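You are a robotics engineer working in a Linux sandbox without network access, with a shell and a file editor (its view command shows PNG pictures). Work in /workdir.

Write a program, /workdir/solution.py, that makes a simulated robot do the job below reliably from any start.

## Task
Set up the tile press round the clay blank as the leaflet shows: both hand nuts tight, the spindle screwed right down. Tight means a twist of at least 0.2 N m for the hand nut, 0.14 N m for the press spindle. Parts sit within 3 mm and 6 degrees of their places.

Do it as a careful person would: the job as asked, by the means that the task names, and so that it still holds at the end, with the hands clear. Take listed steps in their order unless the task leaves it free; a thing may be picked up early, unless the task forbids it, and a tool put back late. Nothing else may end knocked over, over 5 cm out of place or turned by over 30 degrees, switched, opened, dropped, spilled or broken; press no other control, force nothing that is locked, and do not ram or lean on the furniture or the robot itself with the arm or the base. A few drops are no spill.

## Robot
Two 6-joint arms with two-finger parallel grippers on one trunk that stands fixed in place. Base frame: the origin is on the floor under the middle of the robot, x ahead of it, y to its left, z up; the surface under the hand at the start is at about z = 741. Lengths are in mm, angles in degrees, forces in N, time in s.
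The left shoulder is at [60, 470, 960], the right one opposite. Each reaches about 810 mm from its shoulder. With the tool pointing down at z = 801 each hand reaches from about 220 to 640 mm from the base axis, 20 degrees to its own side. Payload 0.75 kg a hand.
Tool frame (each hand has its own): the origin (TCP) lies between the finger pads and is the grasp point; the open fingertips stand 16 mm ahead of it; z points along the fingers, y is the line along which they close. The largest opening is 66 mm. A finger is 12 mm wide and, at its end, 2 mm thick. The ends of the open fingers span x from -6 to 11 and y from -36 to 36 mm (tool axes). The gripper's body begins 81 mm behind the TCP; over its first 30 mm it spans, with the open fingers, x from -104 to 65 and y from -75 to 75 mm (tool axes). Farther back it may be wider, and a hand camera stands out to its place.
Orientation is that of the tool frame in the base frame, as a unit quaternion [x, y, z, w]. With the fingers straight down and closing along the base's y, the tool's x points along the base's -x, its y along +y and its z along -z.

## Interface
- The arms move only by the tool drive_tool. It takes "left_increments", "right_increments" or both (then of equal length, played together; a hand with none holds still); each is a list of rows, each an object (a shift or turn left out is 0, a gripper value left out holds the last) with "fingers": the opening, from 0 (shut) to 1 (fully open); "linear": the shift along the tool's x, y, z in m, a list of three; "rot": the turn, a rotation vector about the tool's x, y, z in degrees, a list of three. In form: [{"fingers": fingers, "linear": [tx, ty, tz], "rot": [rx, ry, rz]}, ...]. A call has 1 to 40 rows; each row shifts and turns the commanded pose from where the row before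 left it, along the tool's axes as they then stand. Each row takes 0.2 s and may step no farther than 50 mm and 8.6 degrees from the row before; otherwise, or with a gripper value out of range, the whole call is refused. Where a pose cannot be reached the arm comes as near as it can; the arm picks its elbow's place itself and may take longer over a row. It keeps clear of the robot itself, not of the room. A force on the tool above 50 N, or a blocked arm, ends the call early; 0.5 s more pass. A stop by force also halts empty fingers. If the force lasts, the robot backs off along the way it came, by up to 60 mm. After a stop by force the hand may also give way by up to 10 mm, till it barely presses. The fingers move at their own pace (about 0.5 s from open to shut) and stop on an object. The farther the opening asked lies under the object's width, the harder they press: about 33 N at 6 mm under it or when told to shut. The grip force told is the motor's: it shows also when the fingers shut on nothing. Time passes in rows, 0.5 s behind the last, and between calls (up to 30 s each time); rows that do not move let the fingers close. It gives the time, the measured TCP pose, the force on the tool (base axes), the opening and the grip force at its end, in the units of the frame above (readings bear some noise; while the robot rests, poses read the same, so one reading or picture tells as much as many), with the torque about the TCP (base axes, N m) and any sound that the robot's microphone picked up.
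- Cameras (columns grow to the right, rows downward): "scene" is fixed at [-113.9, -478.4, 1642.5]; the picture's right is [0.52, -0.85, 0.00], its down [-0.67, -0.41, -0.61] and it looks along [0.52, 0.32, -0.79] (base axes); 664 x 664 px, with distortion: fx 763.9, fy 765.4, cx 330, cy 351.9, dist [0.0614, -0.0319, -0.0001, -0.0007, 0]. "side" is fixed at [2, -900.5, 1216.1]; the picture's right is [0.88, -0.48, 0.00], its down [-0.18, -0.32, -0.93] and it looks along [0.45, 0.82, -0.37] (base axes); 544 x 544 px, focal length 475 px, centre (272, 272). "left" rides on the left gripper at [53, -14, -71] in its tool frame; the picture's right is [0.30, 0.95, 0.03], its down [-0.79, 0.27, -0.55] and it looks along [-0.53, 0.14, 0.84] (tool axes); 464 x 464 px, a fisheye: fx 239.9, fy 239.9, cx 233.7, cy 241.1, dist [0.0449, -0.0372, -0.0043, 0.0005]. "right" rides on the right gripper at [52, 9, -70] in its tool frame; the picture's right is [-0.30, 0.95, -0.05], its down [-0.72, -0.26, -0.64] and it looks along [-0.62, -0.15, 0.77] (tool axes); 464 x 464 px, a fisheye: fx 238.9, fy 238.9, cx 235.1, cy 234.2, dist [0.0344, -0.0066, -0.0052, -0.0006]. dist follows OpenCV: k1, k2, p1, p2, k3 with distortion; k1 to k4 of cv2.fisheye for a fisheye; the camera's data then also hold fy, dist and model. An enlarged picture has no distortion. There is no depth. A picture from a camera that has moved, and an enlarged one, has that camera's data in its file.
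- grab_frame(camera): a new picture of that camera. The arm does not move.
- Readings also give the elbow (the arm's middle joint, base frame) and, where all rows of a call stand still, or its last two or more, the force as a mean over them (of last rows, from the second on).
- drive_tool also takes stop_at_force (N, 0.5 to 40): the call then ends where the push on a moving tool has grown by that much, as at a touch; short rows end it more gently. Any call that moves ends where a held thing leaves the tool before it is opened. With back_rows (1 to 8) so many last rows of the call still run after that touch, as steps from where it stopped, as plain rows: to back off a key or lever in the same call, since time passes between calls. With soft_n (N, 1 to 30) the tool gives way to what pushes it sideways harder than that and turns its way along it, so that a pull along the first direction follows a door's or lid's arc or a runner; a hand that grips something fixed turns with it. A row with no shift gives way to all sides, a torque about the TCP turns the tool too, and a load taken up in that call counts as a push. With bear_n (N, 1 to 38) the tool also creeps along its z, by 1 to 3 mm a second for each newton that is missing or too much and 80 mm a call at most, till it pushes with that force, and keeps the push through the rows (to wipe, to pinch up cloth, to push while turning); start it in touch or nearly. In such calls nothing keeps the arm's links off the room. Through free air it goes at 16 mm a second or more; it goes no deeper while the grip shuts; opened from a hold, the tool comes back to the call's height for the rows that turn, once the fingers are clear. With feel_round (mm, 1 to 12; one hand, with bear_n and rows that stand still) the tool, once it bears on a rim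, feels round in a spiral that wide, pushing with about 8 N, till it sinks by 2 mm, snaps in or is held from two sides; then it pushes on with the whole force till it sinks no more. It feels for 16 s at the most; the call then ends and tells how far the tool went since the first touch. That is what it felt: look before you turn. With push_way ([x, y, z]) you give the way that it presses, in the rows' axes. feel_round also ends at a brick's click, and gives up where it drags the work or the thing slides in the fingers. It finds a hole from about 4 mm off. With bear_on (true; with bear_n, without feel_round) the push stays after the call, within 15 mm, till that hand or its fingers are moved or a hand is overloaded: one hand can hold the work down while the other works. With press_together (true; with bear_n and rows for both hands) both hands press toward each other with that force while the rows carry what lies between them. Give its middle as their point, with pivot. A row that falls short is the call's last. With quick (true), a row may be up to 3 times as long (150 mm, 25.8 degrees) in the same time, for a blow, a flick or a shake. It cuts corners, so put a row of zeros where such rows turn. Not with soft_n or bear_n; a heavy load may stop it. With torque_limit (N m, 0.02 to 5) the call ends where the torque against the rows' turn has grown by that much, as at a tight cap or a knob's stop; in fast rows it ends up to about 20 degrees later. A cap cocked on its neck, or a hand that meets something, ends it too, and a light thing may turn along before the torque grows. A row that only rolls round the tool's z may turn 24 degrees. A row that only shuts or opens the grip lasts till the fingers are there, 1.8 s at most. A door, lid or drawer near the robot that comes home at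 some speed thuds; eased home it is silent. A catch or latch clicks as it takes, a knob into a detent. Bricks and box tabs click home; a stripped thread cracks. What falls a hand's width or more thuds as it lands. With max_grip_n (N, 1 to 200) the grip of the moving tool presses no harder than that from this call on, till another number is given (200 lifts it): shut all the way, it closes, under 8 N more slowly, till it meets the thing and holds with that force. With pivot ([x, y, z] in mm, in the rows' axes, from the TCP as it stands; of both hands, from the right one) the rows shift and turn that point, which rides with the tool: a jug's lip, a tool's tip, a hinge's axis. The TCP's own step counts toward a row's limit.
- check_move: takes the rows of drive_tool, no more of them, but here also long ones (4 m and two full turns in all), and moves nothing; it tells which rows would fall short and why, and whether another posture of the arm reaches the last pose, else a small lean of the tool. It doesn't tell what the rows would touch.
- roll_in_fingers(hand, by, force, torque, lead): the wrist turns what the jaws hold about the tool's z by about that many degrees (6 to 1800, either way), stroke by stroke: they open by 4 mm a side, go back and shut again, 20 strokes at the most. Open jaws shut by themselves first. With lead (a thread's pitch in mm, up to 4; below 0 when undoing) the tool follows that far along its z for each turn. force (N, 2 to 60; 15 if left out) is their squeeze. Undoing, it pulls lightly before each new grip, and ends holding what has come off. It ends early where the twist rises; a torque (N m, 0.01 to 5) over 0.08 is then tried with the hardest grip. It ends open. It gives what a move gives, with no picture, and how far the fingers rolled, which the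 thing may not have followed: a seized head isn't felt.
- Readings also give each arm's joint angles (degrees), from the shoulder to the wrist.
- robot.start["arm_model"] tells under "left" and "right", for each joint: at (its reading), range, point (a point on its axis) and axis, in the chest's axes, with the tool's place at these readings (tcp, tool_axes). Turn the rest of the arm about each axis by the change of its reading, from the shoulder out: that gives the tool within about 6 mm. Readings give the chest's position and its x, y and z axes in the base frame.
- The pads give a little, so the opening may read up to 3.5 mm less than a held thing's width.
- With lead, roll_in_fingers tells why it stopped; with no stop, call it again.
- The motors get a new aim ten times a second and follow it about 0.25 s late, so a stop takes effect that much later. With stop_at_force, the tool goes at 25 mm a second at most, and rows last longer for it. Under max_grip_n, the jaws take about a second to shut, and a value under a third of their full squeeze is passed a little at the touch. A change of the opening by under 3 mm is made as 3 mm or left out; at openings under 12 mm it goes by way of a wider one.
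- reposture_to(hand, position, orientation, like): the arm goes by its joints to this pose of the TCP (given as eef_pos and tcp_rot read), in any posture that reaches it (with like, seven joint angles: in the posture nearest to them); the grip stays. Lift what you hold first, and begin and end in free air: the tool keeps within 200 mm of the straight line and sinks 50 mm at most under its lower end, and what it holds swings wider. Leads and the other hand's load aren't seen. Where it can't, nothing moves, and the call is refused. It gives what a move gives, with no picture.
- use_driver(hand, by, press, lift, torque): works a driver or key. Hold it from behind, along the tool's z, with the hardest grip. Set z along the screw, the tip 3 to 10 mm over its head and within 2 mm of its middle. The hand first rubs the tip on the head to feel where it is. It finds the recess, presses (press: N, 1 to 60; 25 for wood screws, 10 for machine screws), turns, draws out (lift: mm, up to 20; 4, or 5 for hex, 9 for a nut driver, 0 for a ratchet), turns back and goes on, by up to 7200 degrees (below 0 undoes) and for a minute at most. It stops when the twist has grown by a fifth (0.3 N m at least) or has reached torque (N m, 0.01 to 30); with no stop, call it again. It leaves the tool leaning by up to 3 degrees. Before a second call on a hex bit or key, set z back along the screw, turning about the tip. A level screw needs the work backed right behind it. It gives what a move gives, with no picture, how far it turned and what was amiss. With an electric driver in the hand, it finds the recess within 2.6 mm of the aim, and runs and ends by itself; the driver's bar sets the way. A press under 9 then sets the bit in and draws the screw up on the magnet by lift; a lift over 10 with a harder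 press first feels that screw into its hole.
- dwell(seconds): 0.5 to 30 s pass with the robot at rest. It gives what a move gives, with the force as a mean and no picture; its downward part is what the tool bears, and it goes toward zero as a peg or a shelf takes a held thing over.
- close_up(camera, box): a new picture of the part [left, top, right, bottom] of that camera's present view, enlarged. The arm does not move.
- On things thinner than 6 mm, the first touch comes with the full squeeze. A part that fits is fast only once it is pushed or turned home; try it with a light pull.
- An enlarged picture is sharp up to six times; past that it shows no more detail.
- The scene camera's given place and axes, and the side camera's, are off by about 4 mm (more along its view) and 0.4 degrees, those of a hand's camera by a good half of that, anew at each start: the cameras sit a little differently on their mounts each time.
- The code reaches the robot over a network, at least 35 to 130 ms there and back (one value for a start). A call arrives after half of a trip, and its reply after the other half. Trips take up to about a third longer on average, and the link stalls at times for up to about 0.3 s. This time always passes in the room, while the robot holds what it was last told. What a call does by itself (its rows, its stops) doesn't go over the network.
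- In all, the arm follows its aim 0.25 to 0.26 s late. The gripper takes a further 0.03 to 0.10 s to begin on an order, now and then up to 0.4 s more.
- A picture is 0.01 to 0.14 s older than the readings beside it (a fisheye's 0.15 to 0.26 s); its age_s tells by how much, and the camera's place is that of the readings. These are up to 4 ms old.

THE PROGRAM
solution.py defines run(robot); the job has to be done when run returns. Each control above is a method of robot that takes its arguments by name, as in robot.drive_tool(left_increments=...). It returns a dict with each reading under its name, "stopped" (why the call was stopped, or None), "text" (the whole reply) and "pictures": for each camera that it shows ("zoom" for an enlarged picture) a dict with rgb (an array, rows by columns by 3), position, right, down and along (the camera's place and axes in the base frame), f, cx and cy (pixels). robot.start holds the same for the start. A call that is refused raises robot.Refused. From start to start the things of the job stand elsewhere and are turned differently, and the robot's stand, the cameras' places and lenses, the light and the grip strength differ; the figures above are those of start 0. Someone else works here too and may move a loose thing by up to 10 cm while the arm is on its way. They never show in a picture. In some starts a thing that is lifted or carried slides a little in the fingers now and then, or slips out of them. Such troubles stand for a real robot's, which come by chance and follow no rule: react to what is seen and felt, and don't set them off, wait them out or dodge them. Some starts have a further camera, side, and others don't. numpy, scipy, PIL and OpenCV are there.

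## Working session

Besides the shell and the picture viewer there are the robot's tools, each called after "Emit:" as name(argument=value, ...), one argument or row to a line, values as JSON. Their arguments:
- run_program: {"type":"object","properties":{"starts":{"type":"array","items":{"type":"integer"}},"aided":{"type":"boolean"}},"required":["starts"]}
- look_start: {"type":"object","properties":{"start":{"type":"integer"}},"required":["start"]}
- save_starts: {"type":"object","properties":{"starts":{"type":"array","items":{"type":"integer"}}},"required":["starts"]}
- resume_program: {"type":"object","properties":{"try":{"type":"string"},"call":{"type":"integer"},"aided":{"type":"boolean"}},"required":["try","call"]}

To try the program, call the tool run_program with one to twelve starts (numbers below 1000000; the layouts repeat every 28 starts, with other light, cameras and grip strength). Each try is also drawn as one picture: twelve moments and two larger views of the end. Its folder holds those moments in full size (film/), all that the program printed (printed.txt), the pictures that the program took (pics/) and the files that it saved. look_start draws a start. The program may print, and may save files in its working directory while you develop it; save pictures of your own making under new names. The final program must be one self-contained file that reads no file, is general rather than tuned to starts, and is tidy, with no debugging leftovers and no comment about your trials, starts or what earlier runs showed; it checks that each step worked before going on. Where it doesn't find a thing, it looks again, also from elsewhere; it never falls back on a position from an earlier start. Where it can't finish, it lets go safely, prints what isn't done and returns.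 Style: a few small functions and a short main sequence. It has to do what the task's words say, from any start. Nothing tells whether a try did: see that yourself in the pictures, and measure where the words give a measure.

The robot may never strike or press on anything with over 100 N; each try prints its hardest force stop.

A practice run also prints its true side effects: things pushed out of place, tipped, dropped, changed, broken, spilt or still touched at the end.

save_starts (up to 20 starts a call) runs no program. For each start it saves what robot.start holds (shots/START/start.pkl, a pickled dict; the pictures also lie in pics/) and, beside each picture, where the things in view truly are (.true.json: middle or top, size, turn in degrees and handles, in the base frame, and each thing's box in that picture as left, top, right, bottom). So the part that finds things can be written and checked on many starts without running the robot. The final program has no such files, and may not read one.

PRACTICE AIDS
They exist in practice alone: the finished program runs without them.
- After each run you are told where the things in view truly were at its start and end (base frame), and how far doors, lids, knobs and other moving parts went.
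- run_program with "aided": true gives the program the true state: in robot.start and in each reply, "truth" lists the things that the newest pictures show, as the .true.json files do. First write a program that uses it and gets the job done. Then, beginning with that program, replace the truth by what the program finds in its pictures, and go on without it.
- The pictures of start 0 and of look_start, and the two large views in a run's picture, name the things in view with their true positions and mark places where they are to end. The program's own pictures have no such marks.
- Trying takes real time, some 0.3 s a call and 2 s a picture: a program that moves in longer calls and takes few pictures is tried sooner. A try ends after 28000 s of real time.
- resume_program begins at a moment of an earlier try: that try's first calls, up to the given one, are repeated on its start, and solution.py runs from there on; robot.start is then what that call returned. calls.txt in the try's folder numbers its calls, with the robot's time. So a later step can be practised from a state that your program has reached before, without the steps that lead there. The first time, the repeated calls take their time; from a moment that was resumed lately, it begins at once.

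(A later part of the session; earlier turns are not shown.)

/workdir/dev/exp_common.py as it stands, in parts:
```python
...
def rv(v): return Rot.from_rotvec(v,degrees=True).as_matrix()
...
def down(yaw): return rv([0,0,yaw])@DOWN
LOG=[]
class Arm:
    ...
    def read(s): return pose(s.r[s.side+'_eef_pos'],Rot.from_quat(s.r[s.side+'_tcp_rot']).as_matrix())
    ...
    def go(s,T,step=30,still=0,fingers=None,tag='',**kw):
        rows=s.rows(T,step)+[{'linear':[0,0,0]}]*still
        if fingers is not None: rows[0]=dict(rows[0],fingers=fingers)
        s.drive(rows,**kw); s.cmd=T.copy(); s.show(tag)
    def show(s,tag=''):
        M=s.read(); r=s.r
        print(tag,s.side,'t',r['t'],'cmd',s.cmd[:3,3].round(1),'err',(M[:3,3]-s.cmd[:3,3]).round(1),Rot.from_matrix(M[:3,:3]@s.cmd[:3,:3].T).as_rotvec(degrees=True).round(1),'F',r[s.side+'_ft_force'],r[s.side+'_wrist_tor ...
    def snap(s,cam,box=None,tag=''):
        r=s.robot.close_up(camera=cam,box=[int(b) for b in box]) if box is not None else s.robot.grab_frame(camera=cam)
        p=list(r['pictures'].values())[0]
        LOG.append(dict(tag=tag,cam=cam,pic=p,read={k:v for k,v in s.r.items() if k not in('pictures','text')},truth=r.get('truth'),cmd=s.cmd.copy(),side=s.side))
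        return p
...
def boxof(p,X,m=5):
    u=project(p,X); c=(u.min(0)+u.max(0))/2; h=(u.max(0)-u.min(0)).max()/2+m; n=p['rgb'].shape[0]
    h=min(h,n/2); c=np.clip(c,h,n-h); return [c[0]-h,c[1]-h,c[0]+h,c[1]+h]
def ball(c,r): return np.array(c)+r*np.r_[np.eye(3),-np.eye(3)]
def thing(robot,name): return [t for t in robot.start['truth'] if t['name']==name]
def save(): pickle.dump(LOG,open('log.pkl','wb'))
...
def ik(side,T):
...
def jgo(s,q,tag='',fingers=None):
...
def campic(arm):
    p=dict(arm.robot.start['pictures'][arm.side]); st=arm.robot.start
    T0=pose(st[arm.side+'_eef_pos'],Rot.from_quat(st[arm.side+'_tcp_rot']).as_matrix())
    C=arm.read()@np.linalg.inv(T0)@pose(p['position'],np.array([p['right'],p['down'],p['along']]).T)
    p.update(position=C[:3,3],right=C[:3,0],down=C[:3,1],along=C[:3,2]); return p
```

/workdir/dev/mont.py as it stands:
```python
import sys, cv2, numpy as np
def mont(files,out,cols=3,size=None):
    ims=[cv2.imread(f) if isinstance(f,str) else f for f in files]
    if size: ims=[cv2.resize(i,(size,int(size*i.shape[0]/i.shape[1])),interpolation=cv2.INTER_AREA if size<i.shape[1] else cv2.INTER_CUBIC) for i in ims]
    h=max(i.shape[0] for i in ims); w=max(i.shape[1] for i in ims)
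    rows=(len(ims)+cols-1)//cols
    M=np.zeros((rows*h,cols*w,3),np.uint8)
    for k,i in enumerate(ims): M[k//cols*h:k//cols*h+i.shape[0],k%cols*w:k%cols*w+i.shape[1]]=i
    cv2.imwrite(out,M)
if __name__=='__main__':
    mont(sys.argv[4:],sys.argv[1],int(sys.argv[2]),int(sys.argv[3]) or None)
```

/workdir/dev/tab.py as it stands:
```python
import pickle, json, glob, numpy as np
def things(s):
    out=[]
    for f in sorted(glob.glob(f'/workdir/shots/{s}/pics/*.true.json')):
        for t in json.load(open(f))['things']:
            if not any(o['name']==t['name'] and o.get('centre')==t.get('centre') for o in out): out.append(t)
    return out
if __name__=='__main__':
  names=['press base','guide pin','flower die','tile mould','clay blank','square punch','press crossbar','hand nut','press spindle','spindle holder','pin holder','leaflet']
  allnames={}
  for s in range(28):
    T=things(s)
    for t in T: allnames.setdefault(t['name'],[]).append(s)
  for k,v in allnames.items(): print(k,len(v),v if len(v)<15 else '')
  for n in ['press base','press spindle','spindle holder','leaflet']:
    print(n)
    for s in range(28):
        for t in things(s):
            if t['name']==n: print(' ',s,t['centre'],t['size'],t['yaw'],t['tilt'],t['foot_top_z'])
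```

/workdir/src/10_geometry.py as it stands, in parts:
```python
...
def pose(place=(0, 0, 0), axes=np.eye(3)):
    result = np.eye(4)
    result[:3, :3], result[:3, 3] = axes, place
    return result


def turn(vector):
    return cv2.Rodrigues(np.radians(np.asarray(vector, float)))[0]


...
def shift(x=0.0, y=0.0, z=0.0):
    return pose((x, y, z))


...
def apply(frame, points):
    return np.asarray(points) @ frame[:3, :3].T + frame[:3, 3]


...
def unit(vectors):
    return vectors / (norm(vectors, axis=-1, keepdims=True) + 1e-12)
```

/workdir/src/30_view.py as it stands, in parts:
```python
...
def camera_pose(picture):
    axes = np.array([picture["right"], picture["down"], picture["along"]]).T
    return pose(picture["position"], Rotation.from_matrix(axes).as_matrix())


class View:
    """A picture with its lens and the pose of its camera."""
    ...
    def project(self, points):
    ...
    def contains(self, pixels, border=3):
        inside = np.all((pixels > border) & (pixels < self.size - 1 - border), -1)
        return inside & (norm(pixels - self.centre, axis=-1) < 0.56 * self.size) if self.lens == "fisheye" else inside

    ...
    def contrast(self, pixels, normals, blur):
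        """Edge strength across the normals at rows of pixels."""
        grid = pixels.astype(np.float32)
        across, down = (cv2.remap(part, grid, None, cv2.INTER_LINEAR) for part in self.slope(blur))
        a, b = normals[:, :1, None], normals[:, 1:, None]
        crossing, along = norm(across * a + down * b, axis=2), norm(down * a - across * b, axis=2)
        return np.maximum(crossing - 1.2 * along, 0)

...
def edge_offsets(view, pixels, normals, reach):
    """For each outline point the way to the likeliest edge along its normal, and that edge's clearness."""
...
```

```bash
cd /workdir; cat > /tmp/b.py <<'E'
exec(open('/workdir/dev/models.py').read())
np.set_printoptions(suppress=True,linewidth=220,precision=2)
SH={'left':np.array([60,470,960.]),'right':np.array([60,-470,960.])}
LINKS=[(0,0,0),(0,0,0),(59.55,0,300),(0,0,200),(0,0,100),(0,0,104.7)]; AX=[Z,Y,Y,Z,Y,Z]
def chain(side,q):
    T=pose(SH[side]); fr=[]
    for l,a,x in zip(LINKS,AX,q): T=T@pose(l,turn(a*x)); fr.append(T)
    return fr,T@shift(z=95)
def jac(side,q):
    fr,T=chain(side,q); return np.array([np.r_[np.radians(np.cross(f[:3,:3]@a,T[:3,3]-f[:3,3])),f[:3,:3]@a] for f,a in zip(fr,AX)]).T
def grav(side,q):
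    fr,T=chain(side,q); ms=[(1,.79,(20,0,230)),(2,.32,(0,0,105)),(3,.41,(0,0,50)),(4,.12,(0,0,47)),(5,.6,(-10,0,5))]
    return np.array([sum(m*np.cross(apply(fr[k],c)-fr[j][:3,3],-Z)@(fr[j][:3,:3]@AX[j])*.00981 for k,m,c in ms if k>=j) for j in range(6)])
def feats(o):
    side=o['side']; q=np.array(o['q'])[[0,1,3,4,5,6]]*([-1,1,1,-1,1,-1] if side=='left' else 1)
    fr,T=chain(side,q); J=jac(side,q); R=T[:3,:3]; g=grav(side,q); d=T[:3,3]-SH[side]
    e=np.linalg.solve(J,gap(o['cmd'],o['Tr']))
    return dict(off=J,eye=np.block([[R,0*R],[0*R,R]]),sag=(J*g)[:,[1,2,3,4]],base=np.block([[np.eye(3),np.radians(np.cross(np.eye(3),d)).T],[0*R,np.eye(3)]])[:,:5],
       len=np.array([np.r_[fr[1][:3,2],0,0,0],np.r_[fr[2][:3,2],0,0,0]]).T,lash=J*np.tanh(e/.1),glash=(J*np.tanh(g/.05))[:,3:],const=np.eye(6)),gap(o['Tr'],T),e
for keys in (['const','eye'],['off'],['off','eye'],['off','eye','sag'],['off','eye','base'],['off','eye','sag','len'],['off','eye','sag','lash'],['off','eye','sag','glash'],['off','eye','sag','base','len']):
  print(keys)
  for st in (0,14,17):
    O=pickle.load(open(f'/tmp/cal{st}.pkl','rb'))
    for side in ('right','left'):
        oo=[o for o in O if o['side']==side and o['sc']>.5]
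        G=np.array([gap(o['D']@o['Tr'],o['Tr']) for o in oo]); A=np.array([np.hstack([feats(o)[0][k] for k in keys]) for o in oo])
        w=np.array([1,1,1,4,4,4]); Aw=(A*w[:,None]).reshape(-1,A.shape[2]); x=np.linalg.solve(Aw.T@Aw+.01*np.eye(A.shape[2]),Aw.T@(G*w).ravel())
        if keys==['off','eye','sag']: print(' ',st,side,(G-A@x).std(0),x)
        elif st!=14 and side=='right': print(' ',(G-A@x).std(0))
print('fk',np.mean([feats(o)[1] for o in oo],0),np.std([feats(o)[1] for o in oo],0))
for o in oo[:10]: print(feats(o)[2])
E
python3 /tmp/b.py
```

```text
['const', 'eye']
  [0.74 1.99 1.47 0.57 0.36 0.42]
  [1.21 1.94 1.46 0.75 0.32 0.5 ]
['off']
  [1.86 1.84 0.91 0.41 0.24 0.18]
  [1.72 2.3  1.34 0.29 0.25 0.12]
['off', 'eye']
  [0.83 1.21 0.92 0.32 0.24 0.09]
  [1.69 1.97 1.48 0.25 0.25 0.08]
['off', 'eye', 'sag']
  0 right [0.85 1.24 0.8  0.31 0.21 0.08] [-1.54  0.79 -0.32  3.16  1.42 -0.03 -1.74 -1.32 -5.42  0.13 -0.23 -0.03 -0.07 -0.11 -0.36  0.2 ]
  0 left [1.02 1.85 0.75 0.25 0.27 0.11] [ 0.73  1.84 -1.37 -0.12  2.08  0.6  -1.54  1.48 -4.12  0.09 -0.08  0.6  -0.1   0.01 -0.61 -0.24]
  14 right [0.99 0.6  0.72 0.13 0.25 0.07] [ 0.21  0.21  0.24 -0.63 -0.54  0.22 -0.2   0.75 -0.56  0.17  0.48  0.22 -0.01  0.02 -0.48 -0.73]
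  14 left [1.48 1.78 0.62 0.29 0.27 0.07] [-2.02 -1.25  2.58  2.93 -2.47  0.3  -0.14 -1.03 -1.31 -0.01 -0.15  0.3   0.1  -0.59  0.2   1.13]
  17 right [1.6  1.9  1.21 0.26 0.24 0.07] [-2.04  1.72 -0.68  3.27  2.23 -2.05  0.67 -1.03 -4.35  0.04 -0.1  -2.05 -0.08 -0.13 -1.62  0.03]
  17 left [1.49 1.93 0.96 0.4  0.39 0.1 ] [ 0.4   2.33 -1.66  0.78  3.34 -1.27 -2.52  1.58 -1.12  0.14 -0.24 -1.27 -0.11 -0.14 -0.36  0.2 ]
['off', 'eye', 'base']
  [0.66 0.88 0.57 0.25 0.2  0.08]
  [0.84 0.62 0.62 0.19 0.19 0.11]
['off', 'eye', 'sag', 'len']
  [0.75 1.26 0.79 0.3  0.21 0.08]
  [1.69 1.82 1.2  0.25 0.24 0.07]
['off', 'eye', 'sag', 'lash']
  [0.87 1.28 0.72 0.29 0.21 0.08]
  [1.65 1.82 1.17 0.26 0.25 0.07]
['off', 'eye', 'sag', 'glash']
  [0.82 1.22 0.8  0.31 0.21 0.09]
  [1.57 1.89 1.21 0.26 0.25 0.07]
['off', 'eye', 'sag', 'base', 'len']
  [0.65 0.88 0.57 0.23 0.19 0.07]
  [0.8  0.63 0.62 0.19 0.2  0.11]
fk [ 0.07  0.02 -0.12 -0.01 -0.01  0.04] [0.24 0.29 0.27 0.06 0.06 0.06]
[ 0.21  0.6  -0.85  0.56  0.53  0.04]
[ 0.02  0.52 -0.94  0.62  0.27 -0.66]
[-0.38 -1.05  0.64  0.38  0.08 -0.36]
[-0.05  0.55 -0.67  0.68  0.02  0.22]
[-0.31  0.4  -0.31  0.32  0.09  0.1 ]
[-0.13 -0.94  0.4   0.21  0.23 -0.49]
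[ 0.15 -0.84  0.29  0.56 -0.24  0.39]
[-0.    0.61 -0.9   0.48  0.   -0.36]
[-0.21  0.3  -0.36  0.46  0.04 -0.41]
[ 0.03  0.13  0.28  0.37 -0.54  0.3 ]
```

Emit:
save_starts(
  starts=[28,56,35,63,49,1021],
)

```text
shots/28: start.pkl, pics/000_scene.true.json, pics/000_right.true.json, pics/000_left.true.json, pics/000_side.true.json
shots/56: start.pkl, pics/000_scene.true.json, pics/000_right.true.json, pics/000_left.true.json, pics/000_side.true.json
shots/35: start.pkl, pics/000_scene.true.json, pics/000_right.true.json, pics/000_left.true.json, pics/000_side.true.json
shots/63: start.pkl, pics/000_scene.true.json, pics/000_right.true.json, pics/000_left.true.json, pics/000_side.true.json
shots/49: start.pkl, pics/000_scene.true.json, pics/000_right.true.json, pics/000_left.true.json, pics/000_side.true.json
shots/1021: start.pkl, pics/000_scene.true.json, pics/000_right.true.json, pics/000_left.true.json, pics/000_side.true.json
```

```bash
cd /workdir; cat > /tmp/a.py <<'E'
exec(open('/workdir/dev/models.py').read())
from tab import things
np.set_printoptions(suppress=True,linewidth=220,precision=1)
for s in (0,28,56,7,35,63,21,49,13,1021):
    T=things(s); print(s,[(t['name'][-4:],*[int(c) for c in t['centre'][:2]],int(t['yaw'])) for t in T if t['name'] in ('press base','flower die','press spindle','clay blank')],[t['size'][0] for t in T if t['name']=='press base'],'side' in pickle.load(open(f'shots/{s}/start.pkl','rb'))['pictures'])
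for side in ('left','right'):
    A=[]
    for s in range(28):
        st=pickle.load(open(f'shots/{s}/start.pkl','rb')); p=st['pictures'][side]
        E=inv(pose(st[side+'_eef_pos'],Rotation.from_quat(st[side+'_tcp_rot']).as_matrix()))@camera_pose(p)
        A.append(np.r_[E[:3,3],E[:3,2]*100,E[:3,0]*100,p['f'],p['rgb'].shape[0],p.get('model')=='fisheye'])
    A=np.array(A); print(side); print(A.min(0)); print(A.max(0)); print(A[:4])
E
python3 /tmp/a.py
cat dev/exp_common.py > solution.py; cat >> solution.py <<'E'
def run(robot):
    R=Arm(robot,'right'); L=Arm(robot,'left'); t0=time.time()
    P=robot.start['pictures']
    LOG.append(dict(tag='start',start=robot.start))
    park={'left':np.array([10,-30,120,0,90,0.]),'right':np.array([-10,-30,120,0,90,0.])}
    for a in (R,L): a.jgo(park[a.side])
    z0=thing(robot,'press base')[0]['foot_top_z'][0]
    for a,sg in ((L,1),(R,-1)):
        c=np.array([380,sg*150,z0+170]); a.jgo(ik(a.side,pose(c,down(-sg*45))))
        for op in (1,.5,.15,0):
            a.go(a.cmd,fingers=op,still=4); a.snap(a.side,tag='fing')
            a.snap(a.side,boxof(campic(a),a.read()[:3,3]+np.array([[0,y*(op*33+6),z] for y in (-1,1) for z in (20,-10)])@a.read()[:3,:3].T),tag='fingz')
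        a.go(a.cmd,fingers=1,still=4)
        d=c-P['side']['position']; az=np.degrees(np.arctan2(d[1],d[0]))
        for k in range(4):
            q=ik(a.side,pose(c+[0,0,60],down(az+90*k)))
            if q is not None:
                a.jgo(q); a.snap('side',boxof(P['side'],ball(c+[0,0,150],140)),tag='body'); a.snap('scene',boxof(P['scene'],ball(c+[0,0,150],140)),tag='body')
        a.jgo(park[a.side])
    b=thing(robot,'press base')[0]; s=b['size'][0]/200; c=np.array(b['centre']); u=rv([0,0,b['yaw']])[:,0]
    post=min([c+u*75*s,c-u*75*s],key=lambda p:np.linalg.norm(p-SH['left'])); post[2]=z0+55
    L.jgo(ik('left',pose(post+[0,0,100],down(-40)))); L.go(pose(post,down(-40)),step=15); L.go(L.cmd,fingers=0,still=4)
    d=(post-c)*[1,1,0]; d/=np.linalg.norm(d)
    for k in range(4):
        T=L.cmd.copy(); T[:3,3]+=d*20; L.go(T,step=5,still=2,tag='drag')
    T=L.cmd.copy(); T[:3,3]-=d*10; L.go(T)
    L.go(L.cmd,fingers=1,still=3)
    T=L.cmd.copy(); T[2,3]+=130; L.go(T)
    save()
E
```

```text
0 [('base', 530, -102, 172), (' die', 413, 75, 64), ('lank', 409, -344, 69), ('ndle', 655, -404, -132)] [187.0] True
28 [('base', 530, -102, 172), (' die', 413, 75, 64), ('lank', 409, -344, 69), ('ndle', 656, -396, 149)] [187.0] True
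56 [('base', 530, -102, 172), (' die', 413, 75, 64), ('lank', 409, -344, 69), ('ndle', 656, -403, -135)] [187.0] True
7 [('base', 480, 13, -88), (' die', 604, 34, 134), ('lank', 387, 270, 135), ('ndle', 499, -269, -65)] [195.0] True
35 [('base', 480, 13, -88), (' die', 604, 34, 134), ('lank', 387, 270, 135), ('ndle', 482, -280, -130)] [195.0] True
63 [('base', 480, 13, -88), (' die', 604, 34, 134), ('lank', 387, 270, 135), ('ndle', 486, -277, -128)] [195.0] True
21 [('base', 479, -19, -76), (' die', 578, 136, 139), ('lank', 568, -141, 23), ('ndle', 629, -24, 48)] [186.0] True
49 [('base', 479, -19, -76), (' die', 578, 136, 139), ('lank', 568, -141, 23), ('ndle', 631, -23, 36)] [186.0] True
13 [('base', 565, -1, 37), (' die', 527, 120, 76), ('lank', 525, -271, -32), ('ndle', 706, -183, 92)] [193.0] True
1021 [('base', 565, -1, 37), (' die', 527, 120, 76), ('lank', 525, -271, -32), ('ndle', 706, -185, 92)] [193.0] True
left
[ 46.3 -19.8 -73.5 -63.3   6.9  74.9  15.9  94.5  -9.3 220.2 464.    1. ]
[ 56.4  -8.4 -67.7 -50.4  22.1  85.   32.5  98.7   7.2 249.6 464.    1. ]
[[ 53.5 -15.  -69.6 -53.2  14.   83.5  30.4  95.2   3.4 239.9 464.    1. ]
 [ 51.6 -13.4 -70.  -51.9  15.4  84.1  25.7  96.6  -1.8 236.4 464.    1. ]
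 [ 50.3 -19.6 -70.6 -61.4  21.2  76.   25.2  96.5  -6.6 233.9 464.    1. ]
 [ 47.8 -11.7 -70.  -58.2  20.   78.8  24.   96.8  -6.9 224.8 464.    1. ]]
right
[ 45.9   7.2 -74.1 -63.2 -23.3  75.2 -34.9  93.7  -8.8 223.2 464.    1. ]
[ 56.1  19.7 -68.2 -51.6  -8.1  84.8 -14.   99.    9.  253.9 464.    1. ]
[[ 52.1   9.1 -69.  -62.5 -15.2  76.5 -29.5  95.4  -5.1 238.9 464.    1. ]
 [ 50.1  18.3 -70.  -62.9 -13.1  76.6 -29.8  95.1  -8.3 241.4 464.    1. ]
 [ 50.4  11.  -71.4 -61.9 -22.6  75.2 -24.3  96.6   9.  224.2 464.    1. ]
 [ 52.    8.8 -70.  -57.3  -8.6  81.5 -14.   99.    0.6 224.8 464.    1. ]]
```

Emit:
run_program(
  starts=[4],
  aided=true,
)

```text
start 4: the program ran to its end; ended at 84 s after 63 calls; force stops 0; side effects: none; picture: runs/007_start4/film.png
truly, at the start (base frame, mm): press base middle [411.0, 57.0, 794.0], turned 114.0 degrees; guide pin middle [256.0, 241.0, 761.0], turned -128.0 degrees; guide pin middle [270.0, 206.0, 761.0], turned -109.0 degrees; flower die middle [468.0, 279.0, 741.0], turned 65.0 degrees; tile mould middle [570.0, 84.0, 744.0], turned -163.0 degrees; clay blank middle [433.0, 434.0, 740.0], turned -168.0 degrees; square punch middle [580.0, -144.0, 748.0], turned 172.0 degrees; press crossbar middle [253.0, -94.0, 744.0], turned 104.0 degrees; hand nut middle [334.0, -119.0, 742.0], turned -103.0 degrees; hand nut middle [354.0, -233.0, 742.0], turned -85.0 degrees; press spindle middle [490.0, -192.0, 750.0], turned 139.0 degrees; pin holder middle [263.0, 224.0, 744.0], turned -68.0 degrees; spindle holder middle [498.0, -137.0, 754.0], turned -100.0 degrees
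truly, at the end (base frame, mm): press base middle [399.0, 78.0, 794.0], turned 115.0 degrees; guide pin middle [256.0, 241.0, 761.0], turned -128.0 degrees; guide pin middle [270.0, 206.0, 761.0], turned -109.0 degrees; flower die middle [468.0, 279.0, 741.0], turned 65.0 degrees; tile mould middle [570.0, 84.0, 744.0], turned -163.0 degrees; clay blank middle [433.0, 434.0, 740.0], turned -168.0 degrees; square punch middle [580.0, -144.0, 748.0], turned 172.0 degrees; press crossbar middle [253.0, -94.0, 744.0], turned 104.0 degrees; hand nut middle [334.0, -119.0, 742.0], turned -103.0 degrees; hand nut middle [354.0, -233.0, 742.0], turned -85.0 degrees; press spindle middle [490.0, -192.0, 750.0], turned 139.0 degrees; pin holder middle [263.0, 224.0, 744.0], turned -68.0 degrees; spindle holder middle [498.0, -137.0, 754.0], turned -100.0 degrees; leaflet middle [772.0, 43.0, 873.0], turned -89.0 degrees
-3.3  1.6  1.7] [ 0.   0.4 -0.1] F [-4.2, 3.8, -0.1] [0.08, 0.06, -0.03] op 66.1 0.0 
 left t 12.9 cmd [380. 150. 905.] err [-1.6  0.2  2. ] [ 0.   0.1 -0.1] F [-1.9, 3.5, -0.2] [-0.13, -0.07, 0.03] op 33.1 0.0 
 left t 15.0 cmd [380. 150. 905.] err [-1.5  0.4  2. ] [ 0.   0.1 -0.2] F [-2.1, 1.8, -0.4] [0.01, 0.04, 0.01] op 9.9 0.0 
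 left t 17.0 cmd [380. 150. 905.] err [-1.3  0.6  2. ] [ 0.   0.1 -0.2] F [-0.8, 1.5, -0.1] [0.02, 0.07, -0.04] op 0.0 25.2 
 left t 19.2 cmd [380. 150. 905.] err [-1.7  0.2  2. ] [-0.1  0.1 -0.2] F [-2.5, 2.4, -0.4] [-0.01, -0.08, -0.01] op 66.1 0.0 
 right t 38.4 cmd [ 380. -150.  905.] err [-2.   0.1  0.9] [0.2 0.2 0. ] F [-2.6, -2.7, 0.5] [0.03, 0.05, -0.01] op 66.1 0.1 
 right t 40.5 cmd [ 380. -150.  905.] err [-2.   0.4  1.1] [0.2 0.2 0. ] F [-3.2, -2.7, -0.2] [0.04, -0.06, 0.02] op 33.1 0.1 
 right t 42.5 cmd [ 380. -150.  905.] err [-1.9  0.3  1.1] [0.2 0.2 0.2] F [-2.7, -1.1, 0.6] [-0.01, -0.01, 0.0] op 9.9 0.0 
 right t 44.5 cmd [ 380. -150.  905.] err [-2.   0.4  0.7] [0.2 0.3 0. ] F [-2.4, -2.0, -0.1] [0.01, -0.01, 0.03] op 0.0 25.9 
 right t 46.8 cmd [ 380. -150.  905.] err [-0.9  0.4  1. ] [ 0.3 -0.   0.2] F [-2.4, -2.7, -0.8] [0.03, -0.09, 0.01] op 66.1 0.0 
 left t 70.3 cmd [382.2 121.7 790. ] err [ 1.6 -3.2  6.2] [-0.3 -0.1 -0.1] F [-0.1, -0.1, 0.7] [0.05, 0.1, 0.02] op 66.1 0.1 
 left t 72.3 cmd [382.2 121.7 790. ] err [ 3.2 -1.7  5.5] [-0.4 -0.1  0. ] F [0.7, -1.0, 4.6] [-0.12, 0.19, -0.04] op 16.8 32.9 
drag left t 74.1 cmd [374. 140. 790.] err [  4.5 -12.7   3.8] [-1.6 -1.   0.2] F [9.4, -13.5, 0.3] [-0.17, 0.14, 0.1] op 16.5 33.2 
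drag left t 75.9 cmd [365.9 158.3 790. ] err [ -0.1 -15.    1.7] [-1.3 -0.6 -0.4] F [8.2, -13.4, -0.5] [-0.19, 0.07, 0.04] op 16.5 32.4 
drag left t 78.1 cmd [357.8 176.6 790. ] err [-0.8 -0.6 -4.9] [ 0.6  0.7 -0.2] F [1.1, -0.9, -0.7] [-0.04, 0.03, 0.01] op 0.0 24.7 stopped in row 7 (left hand): the held thing left the tool; the commanded pose is now the measured one
drag left t 80.1 cmd [349.6 194.8 790. ] err [ -1.7  -0.7 -10.3] [ 1.1  1.3 -0.2] F [3.3, -2.9, -1.4] [0.02, 0.08, 0.09] op 0.0 25.1 
 left t 80.9 cmd [353.7 185.7 790. ] err [-1.8  1.3 -5.1] [ 0.6  0.7 -0.2] F [-2.4, 2.4, -0.3] [-0.08, -0.05, 0.02] op 0.0 25.4 
 left t 82.7 cmd [353.7 185.7 790. ] err [-1.5  0.5 -4.7] [ 0.5  0.8 -0.3] F [-1.3, 1.8, 0.3] [-0.01, 0.0, 0.02] op 65.8 0.0 
 left t 84.3 cmd [353.7 185.7 920. ] err [ -1.    1.5 -14.6] [ 1.3  1.6 -0.1] F [0.2, 0.2, -2.4] [-0.11, -0.1, -0.01] op 65.8 0.0
```

```bash
cd /workdir; cat > /tmp/a.py <<'E'
exec(open('/workdir/dev/models.py').read())
L=pickle.load(open('runs/007_start4/log.pkl','rb'))
mont([l['pic']['rgb'][...,::-1] for l in L[1:] if l['tag'] in('fing','fingz')][:6]+[l['pic']['rgb'][...,::-1] for l in L[1:] if l['tag'] in('fing','fingz')][8:10],'/tmp/m1.png',4)
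mont([l['pic']['rgb'][...,::-1] for l in L[1:] if l['tag']=='body' and l['cam']=='side'][4:],'/tmp/m2.png',4)
# rectify the inner faces of the fingers into the tool's x-z plane
ims=[]
for side in ('left','right'):
  for sg in (1,-1):
    acc=[]
    for s in range(28):
        st=pickle.load(open(f'shots/{s}/start.pkl','rb')); p=st['pictures'][side]
        E=inv(pose(st[side+'_eef_pos'],Rotation.from_quat(st[side+'_tcp_rot']).as_matrix()))@camera_pose(p)
        v=View(p,E); xs,zs=np.meshgrid(np.arange(-45,45,.2),np.arange(-85,30,.2))
        U=v.project(np.c_[xs.ravel(),np.full(xs.size,sg*33),zs.ravel()]).reshape(*xs.shape,2).astype(np.float32)
        acc.append(cv2.remap(p['rgb'],U,None,cv2.INTER_LINEAR))
    im=(np.sqrt(np.median(acc,0)/255)*255).astype(np.uint8)[...,::-1].copy()
    for x in range(-40,41,10):
        for z in range(-80,21,10): cv2.circle(im,((x+45)*5,(z+85)*5),2 if x or z else 4,(0,255,0),-1)
    ims.append(im)
mont(ims,'/tmp/m3.png',4)
E
python3 /tmp/a.py
```

```text
(no output)
```

View /tmp/m1.png

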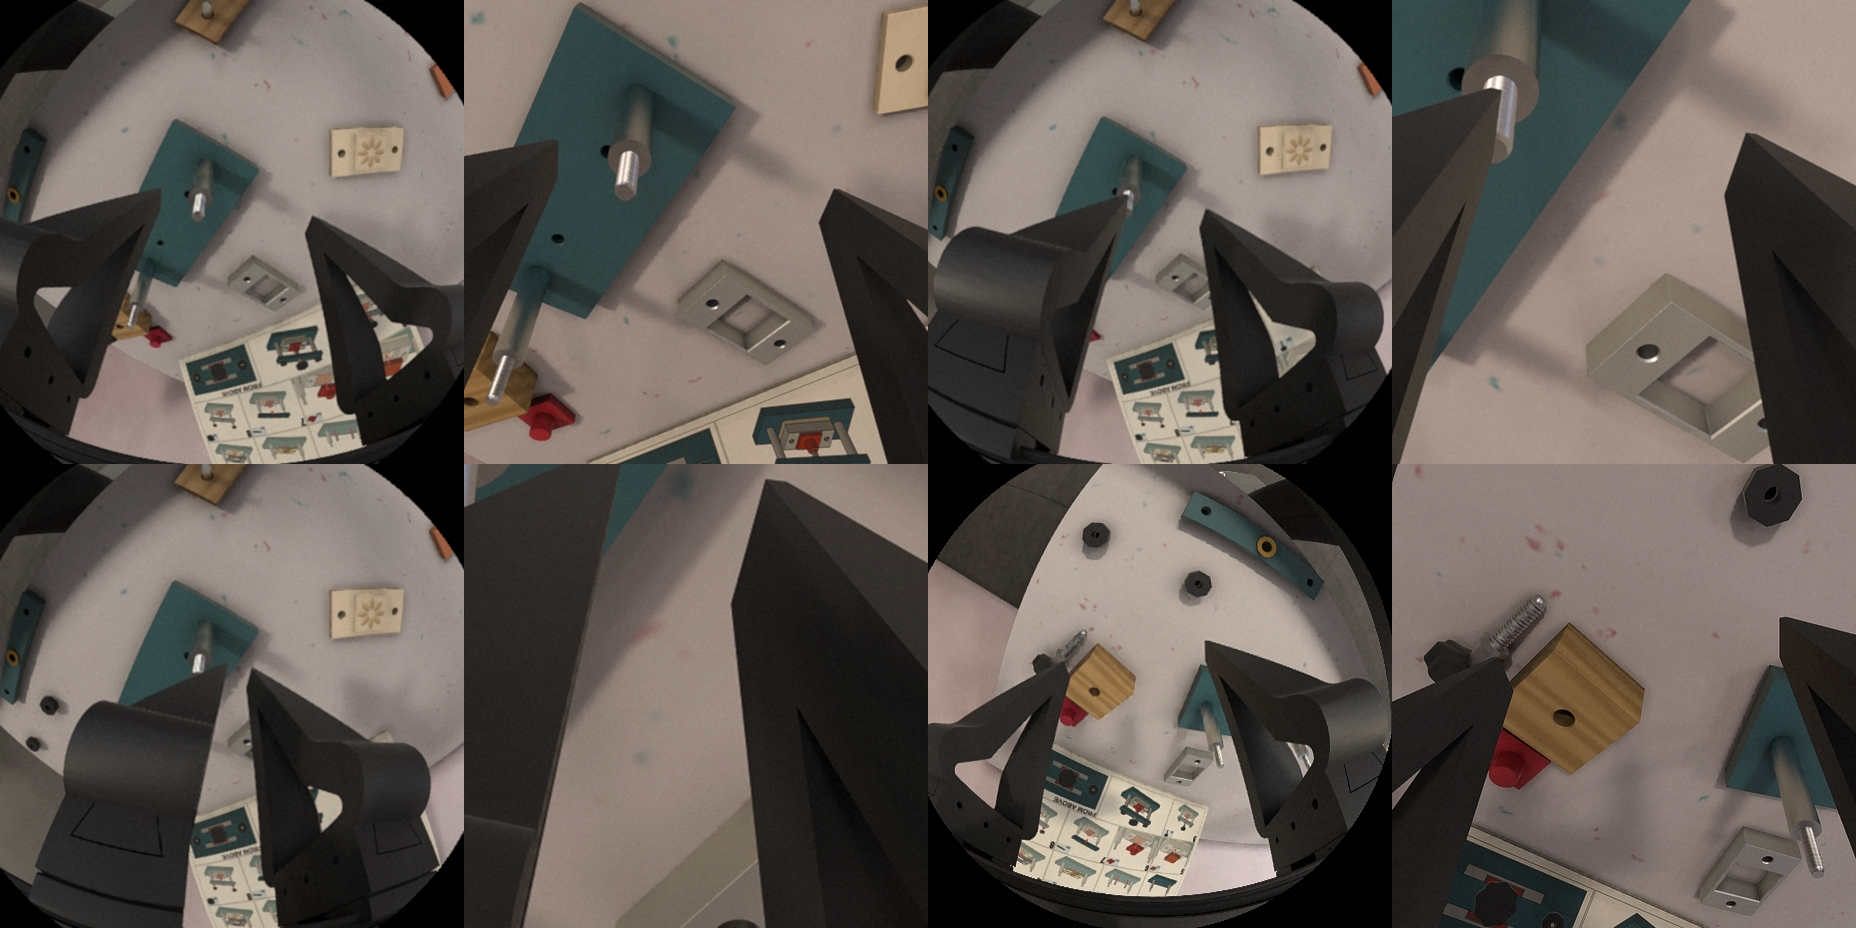

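View /tmp/m2.png

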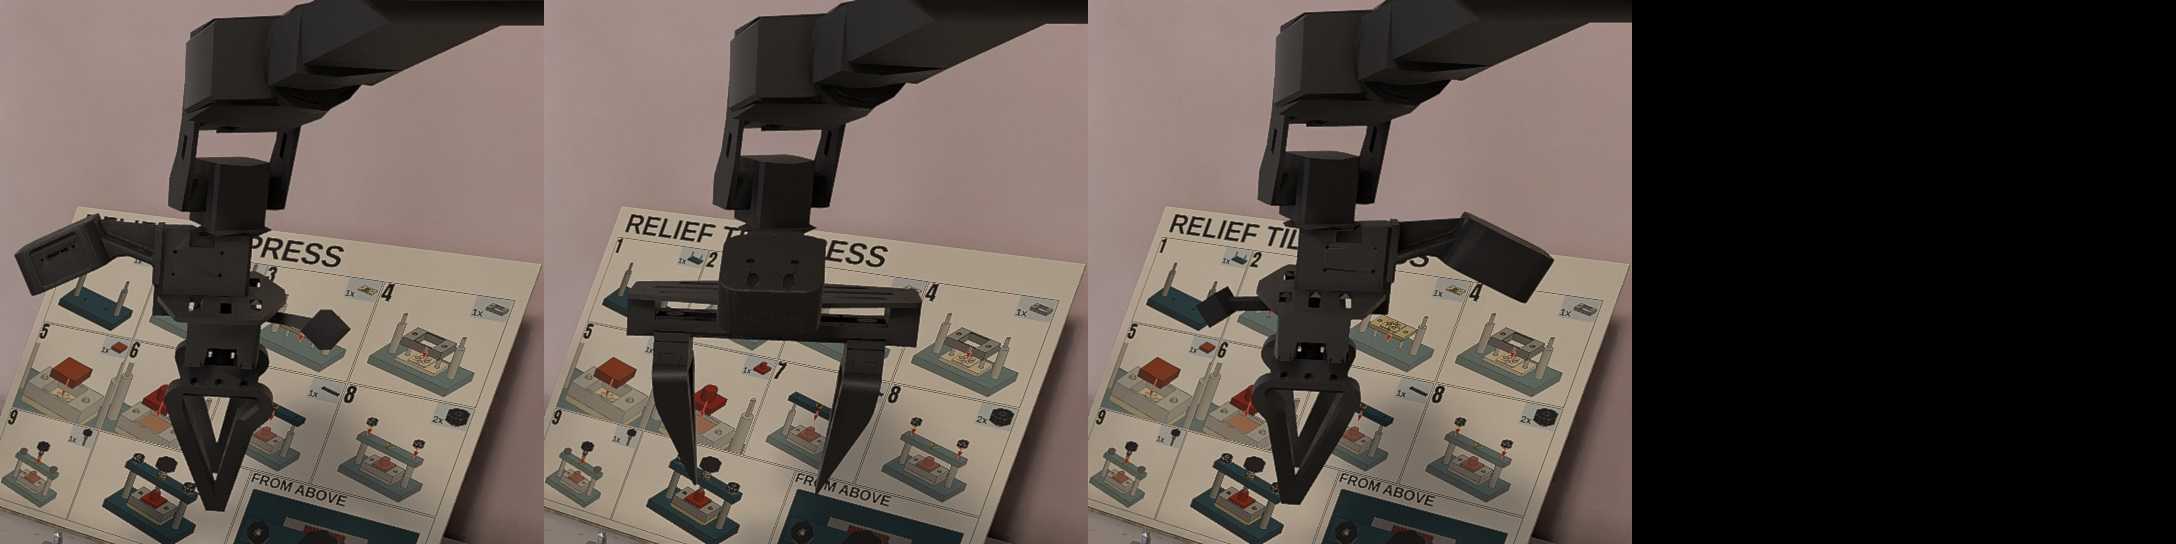

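View /tmp/m3.png

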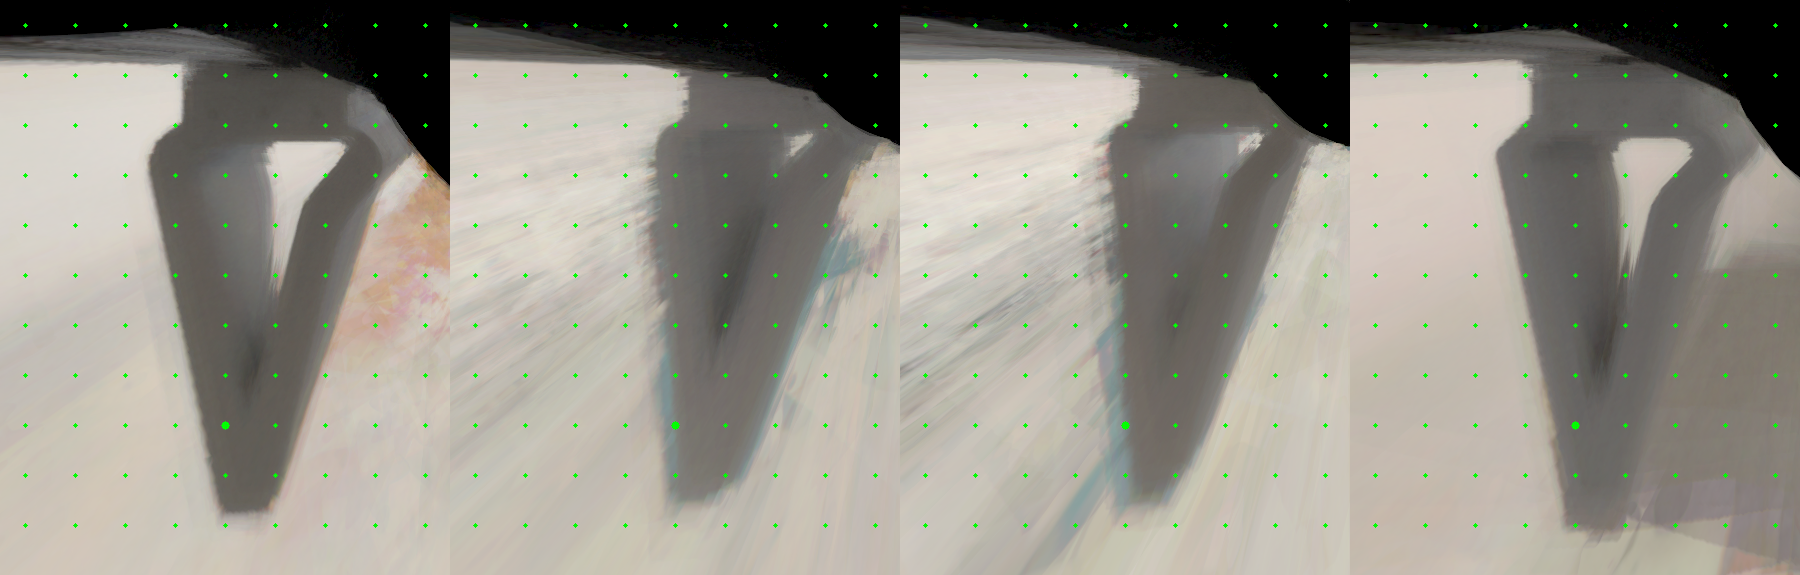

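```bash
cd /workdir; cat > /tmp/a.py <<'E'
exec(open('/workdir/dev/models.py').read())
np.set_printoptions(suppress=True,linewidth=220,precision=2)
def eye(r,side,p): return inv(pose(r[side+'_eef_pos'],Rotation.from_quat(r[side+'_tcp_rot']).as_matrix()))@camera_pose(p)
groups=[]
for s in list(range(28))+[28,56,35,63,49,1021]:
    st=pickle.load(open(f'shots/{s}/start.pkl','rb'))
    for side in ('left','right'):
        p=st['pictures'][side]; groups.append([(View(p,eye(st,side,p)),st[side+'_opening'])])
L=pickle.load(open('runs/007_start4/log.pkl','rb'))
for side in ('left','right'):
    groups.append([(View(l['pic'],eye(l['read'],side,l['pic'])),l['read'][side+'_opening']) for l in L[1:] if l['tag'] in('fing','fingz') and l['cam']==side and l['read'][side+'_opening']>5])
V=np.array([[-3,1,20],[7,1,20],[-24,7,-40],[21,7,-38],[7,3,20],[20,19,-34.]])
SEG=[(0,2,30),(0,1,10),(1,3,15),(4,5,30),(1,4,2)]
def samples(V,o,e):
    P=[];W=[];D=[];SG=[]
    for sg in (1,-1):
        for k,(a,b,n) in enumerate(SEG):
            if k<2 and e[1]*sg>o/2-3: continue
            t=np.linspace(.12,.88,n) if n<=10 else np.linspace(.02,1,n)
            w=np.zeros((n,len(V))); w[:,a]=1-t; w[:,b]=t; m=np.array([1,sg,1])
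            P.append((w@V+[0,o/2,0])*m); W.append(w); D.append(np.tile(unit(V[b]-V[a])*m,(n,1))); SG.append(np.tile(m,(n,1)))
    return [np.concatenate(x) for x in (P,W,D,SG)]
d=np.zeros((len(groups),6))
for gi,g in enumerate(groups):
    v,o=g[0]; P,W,D,SG=samples(V,o,v.eye); px=v.project(P); nn=unit(v.project(P+.2*D)-px)[:,::-1]*[1,-1]
    a=np.arange(-7,7.1,1); G=np.stack(np.meshgrid(a,a,a*1.5),-1).reshape(-1,3)
    U=v.project((P[:,None]+G).reshape(-1,3)).reshape(len(P),-1,2); c=v.contrast(U,nn,1.6); d[gi,:3]=G[(c**2/(c**2+100)).sum(0).argmax()]
for it,reach in enumerate([6,5,4,3,3,2.5,2.5,2.5]):
    n=V.size; H=np.zeros((n+d.size,)*2); b=np.zeros(len(H)); q=[]
    for gi,g in enumerate(groups):
        for v,o in g:
            P,W,D,SG=samples(V,o,v.eye); P=(P-v.eye)@turn(d[gi,3:]).T+v.eye+d[gi,:3]; px=v.project(P); nn=unit(v.project(P+.2*D)-px)[:,::-1]*[1,-1]
            rc=reach*(1 if v.lens else 2); off,cl=edge_offsets(v,px,nn,rc); cl=cl*v.contains(px)
            r=np.stack([((v.project(P+.1*a)-px)*nn).sum(1)*10 for a in (X,Y,Z)],1)
            J=np.zeros((len(P),len(H))); J[:,:n]=(W[:,:,None]*(r*SG)[:,None,:]).reshape(len(P),-1); J[:,n+gi*6:n+gi*6+6]=np.c_[r,np.radians(np.cross(P-v.eye,r))]
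            w=cl/(1+(off/(.35*rc))**2)**2; H+=J.T*w@J; b+=J.T*w@off; q.append(w.mean())
    pr=np.r_[np.full(n,.01),np.tile([.25,.25,.25,16,16,16],len(groups))]
    x=np.linalg.solve(H+np.diag(pr),b-pr*np.r_[np.zeros(n),d.ravel()]); V+=x[:n].reshape(-1,3); d+=x[n:].reshape(-1,6)
    print(np.mean(q),np.min(q))
print(V); print(d.mean(0),d.std(0),abs(d).max(0)); print(d[8:10],d[-2:])
ims=[]
for gi in (-1,-2):
  for v,o in groups[gi][:4]:
    P,W,D,SG=samples(V,o,v.eye); P=(P-v.eye)@turn(d[gi,3:]).T+v.eye+d[gi,:3]; im=v.rgb[...,::-1].copy()
    for p in v.project(P): cv2.circle(im,tuple(int(x) for x in p*16),12,(0,255,0),-1,cv2.LINE_AA,4)
    ims.append(im)
mont(ims[:4],'/tmp/m1.png',4)
E
python3 /tmp/a.py
```

```text
0.5495474094500489 0.04720026825906978
0.6974256418958351 0.06279627087931124
0.7039119066464525 0.1317384235281699
0.6970545086627181 0.19923104736943298
0.715290629931466 0.27142759610811124
0.6946622930750016 0.2862518540373795
0.6965195014898112 0.311148746940941
0.6947321148185561 0.3122091118178179
[[ -0.43  -0.16  16.07]
 [  9.23  -0.01  16.67]
 [-22.46   5.91 -46.05]
 [ 23.57   8.07 -58.96]
 [  8.94   1.78  16.76]
 [ 15.84  15.89 -16.5 ]]
[ 0.    0.15 -0.    0.04 -0.    0.04] [1.96 1.28 2.06 0.09 0.1  0.12] [7.05 3.27 5.46 0.29 0.29 0.25]
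[[-1.08 -0.36  1.93  0.13  0.09  0.14]
 [-0.89  2.5  -0.69  0.02 -0.05 -0.05]] [[-1.18 -0.38  2.53  0.12 -0.11  0.09]
 [-0.94  2.07 -0.12  0.13 -0.08 -0.19]]
```

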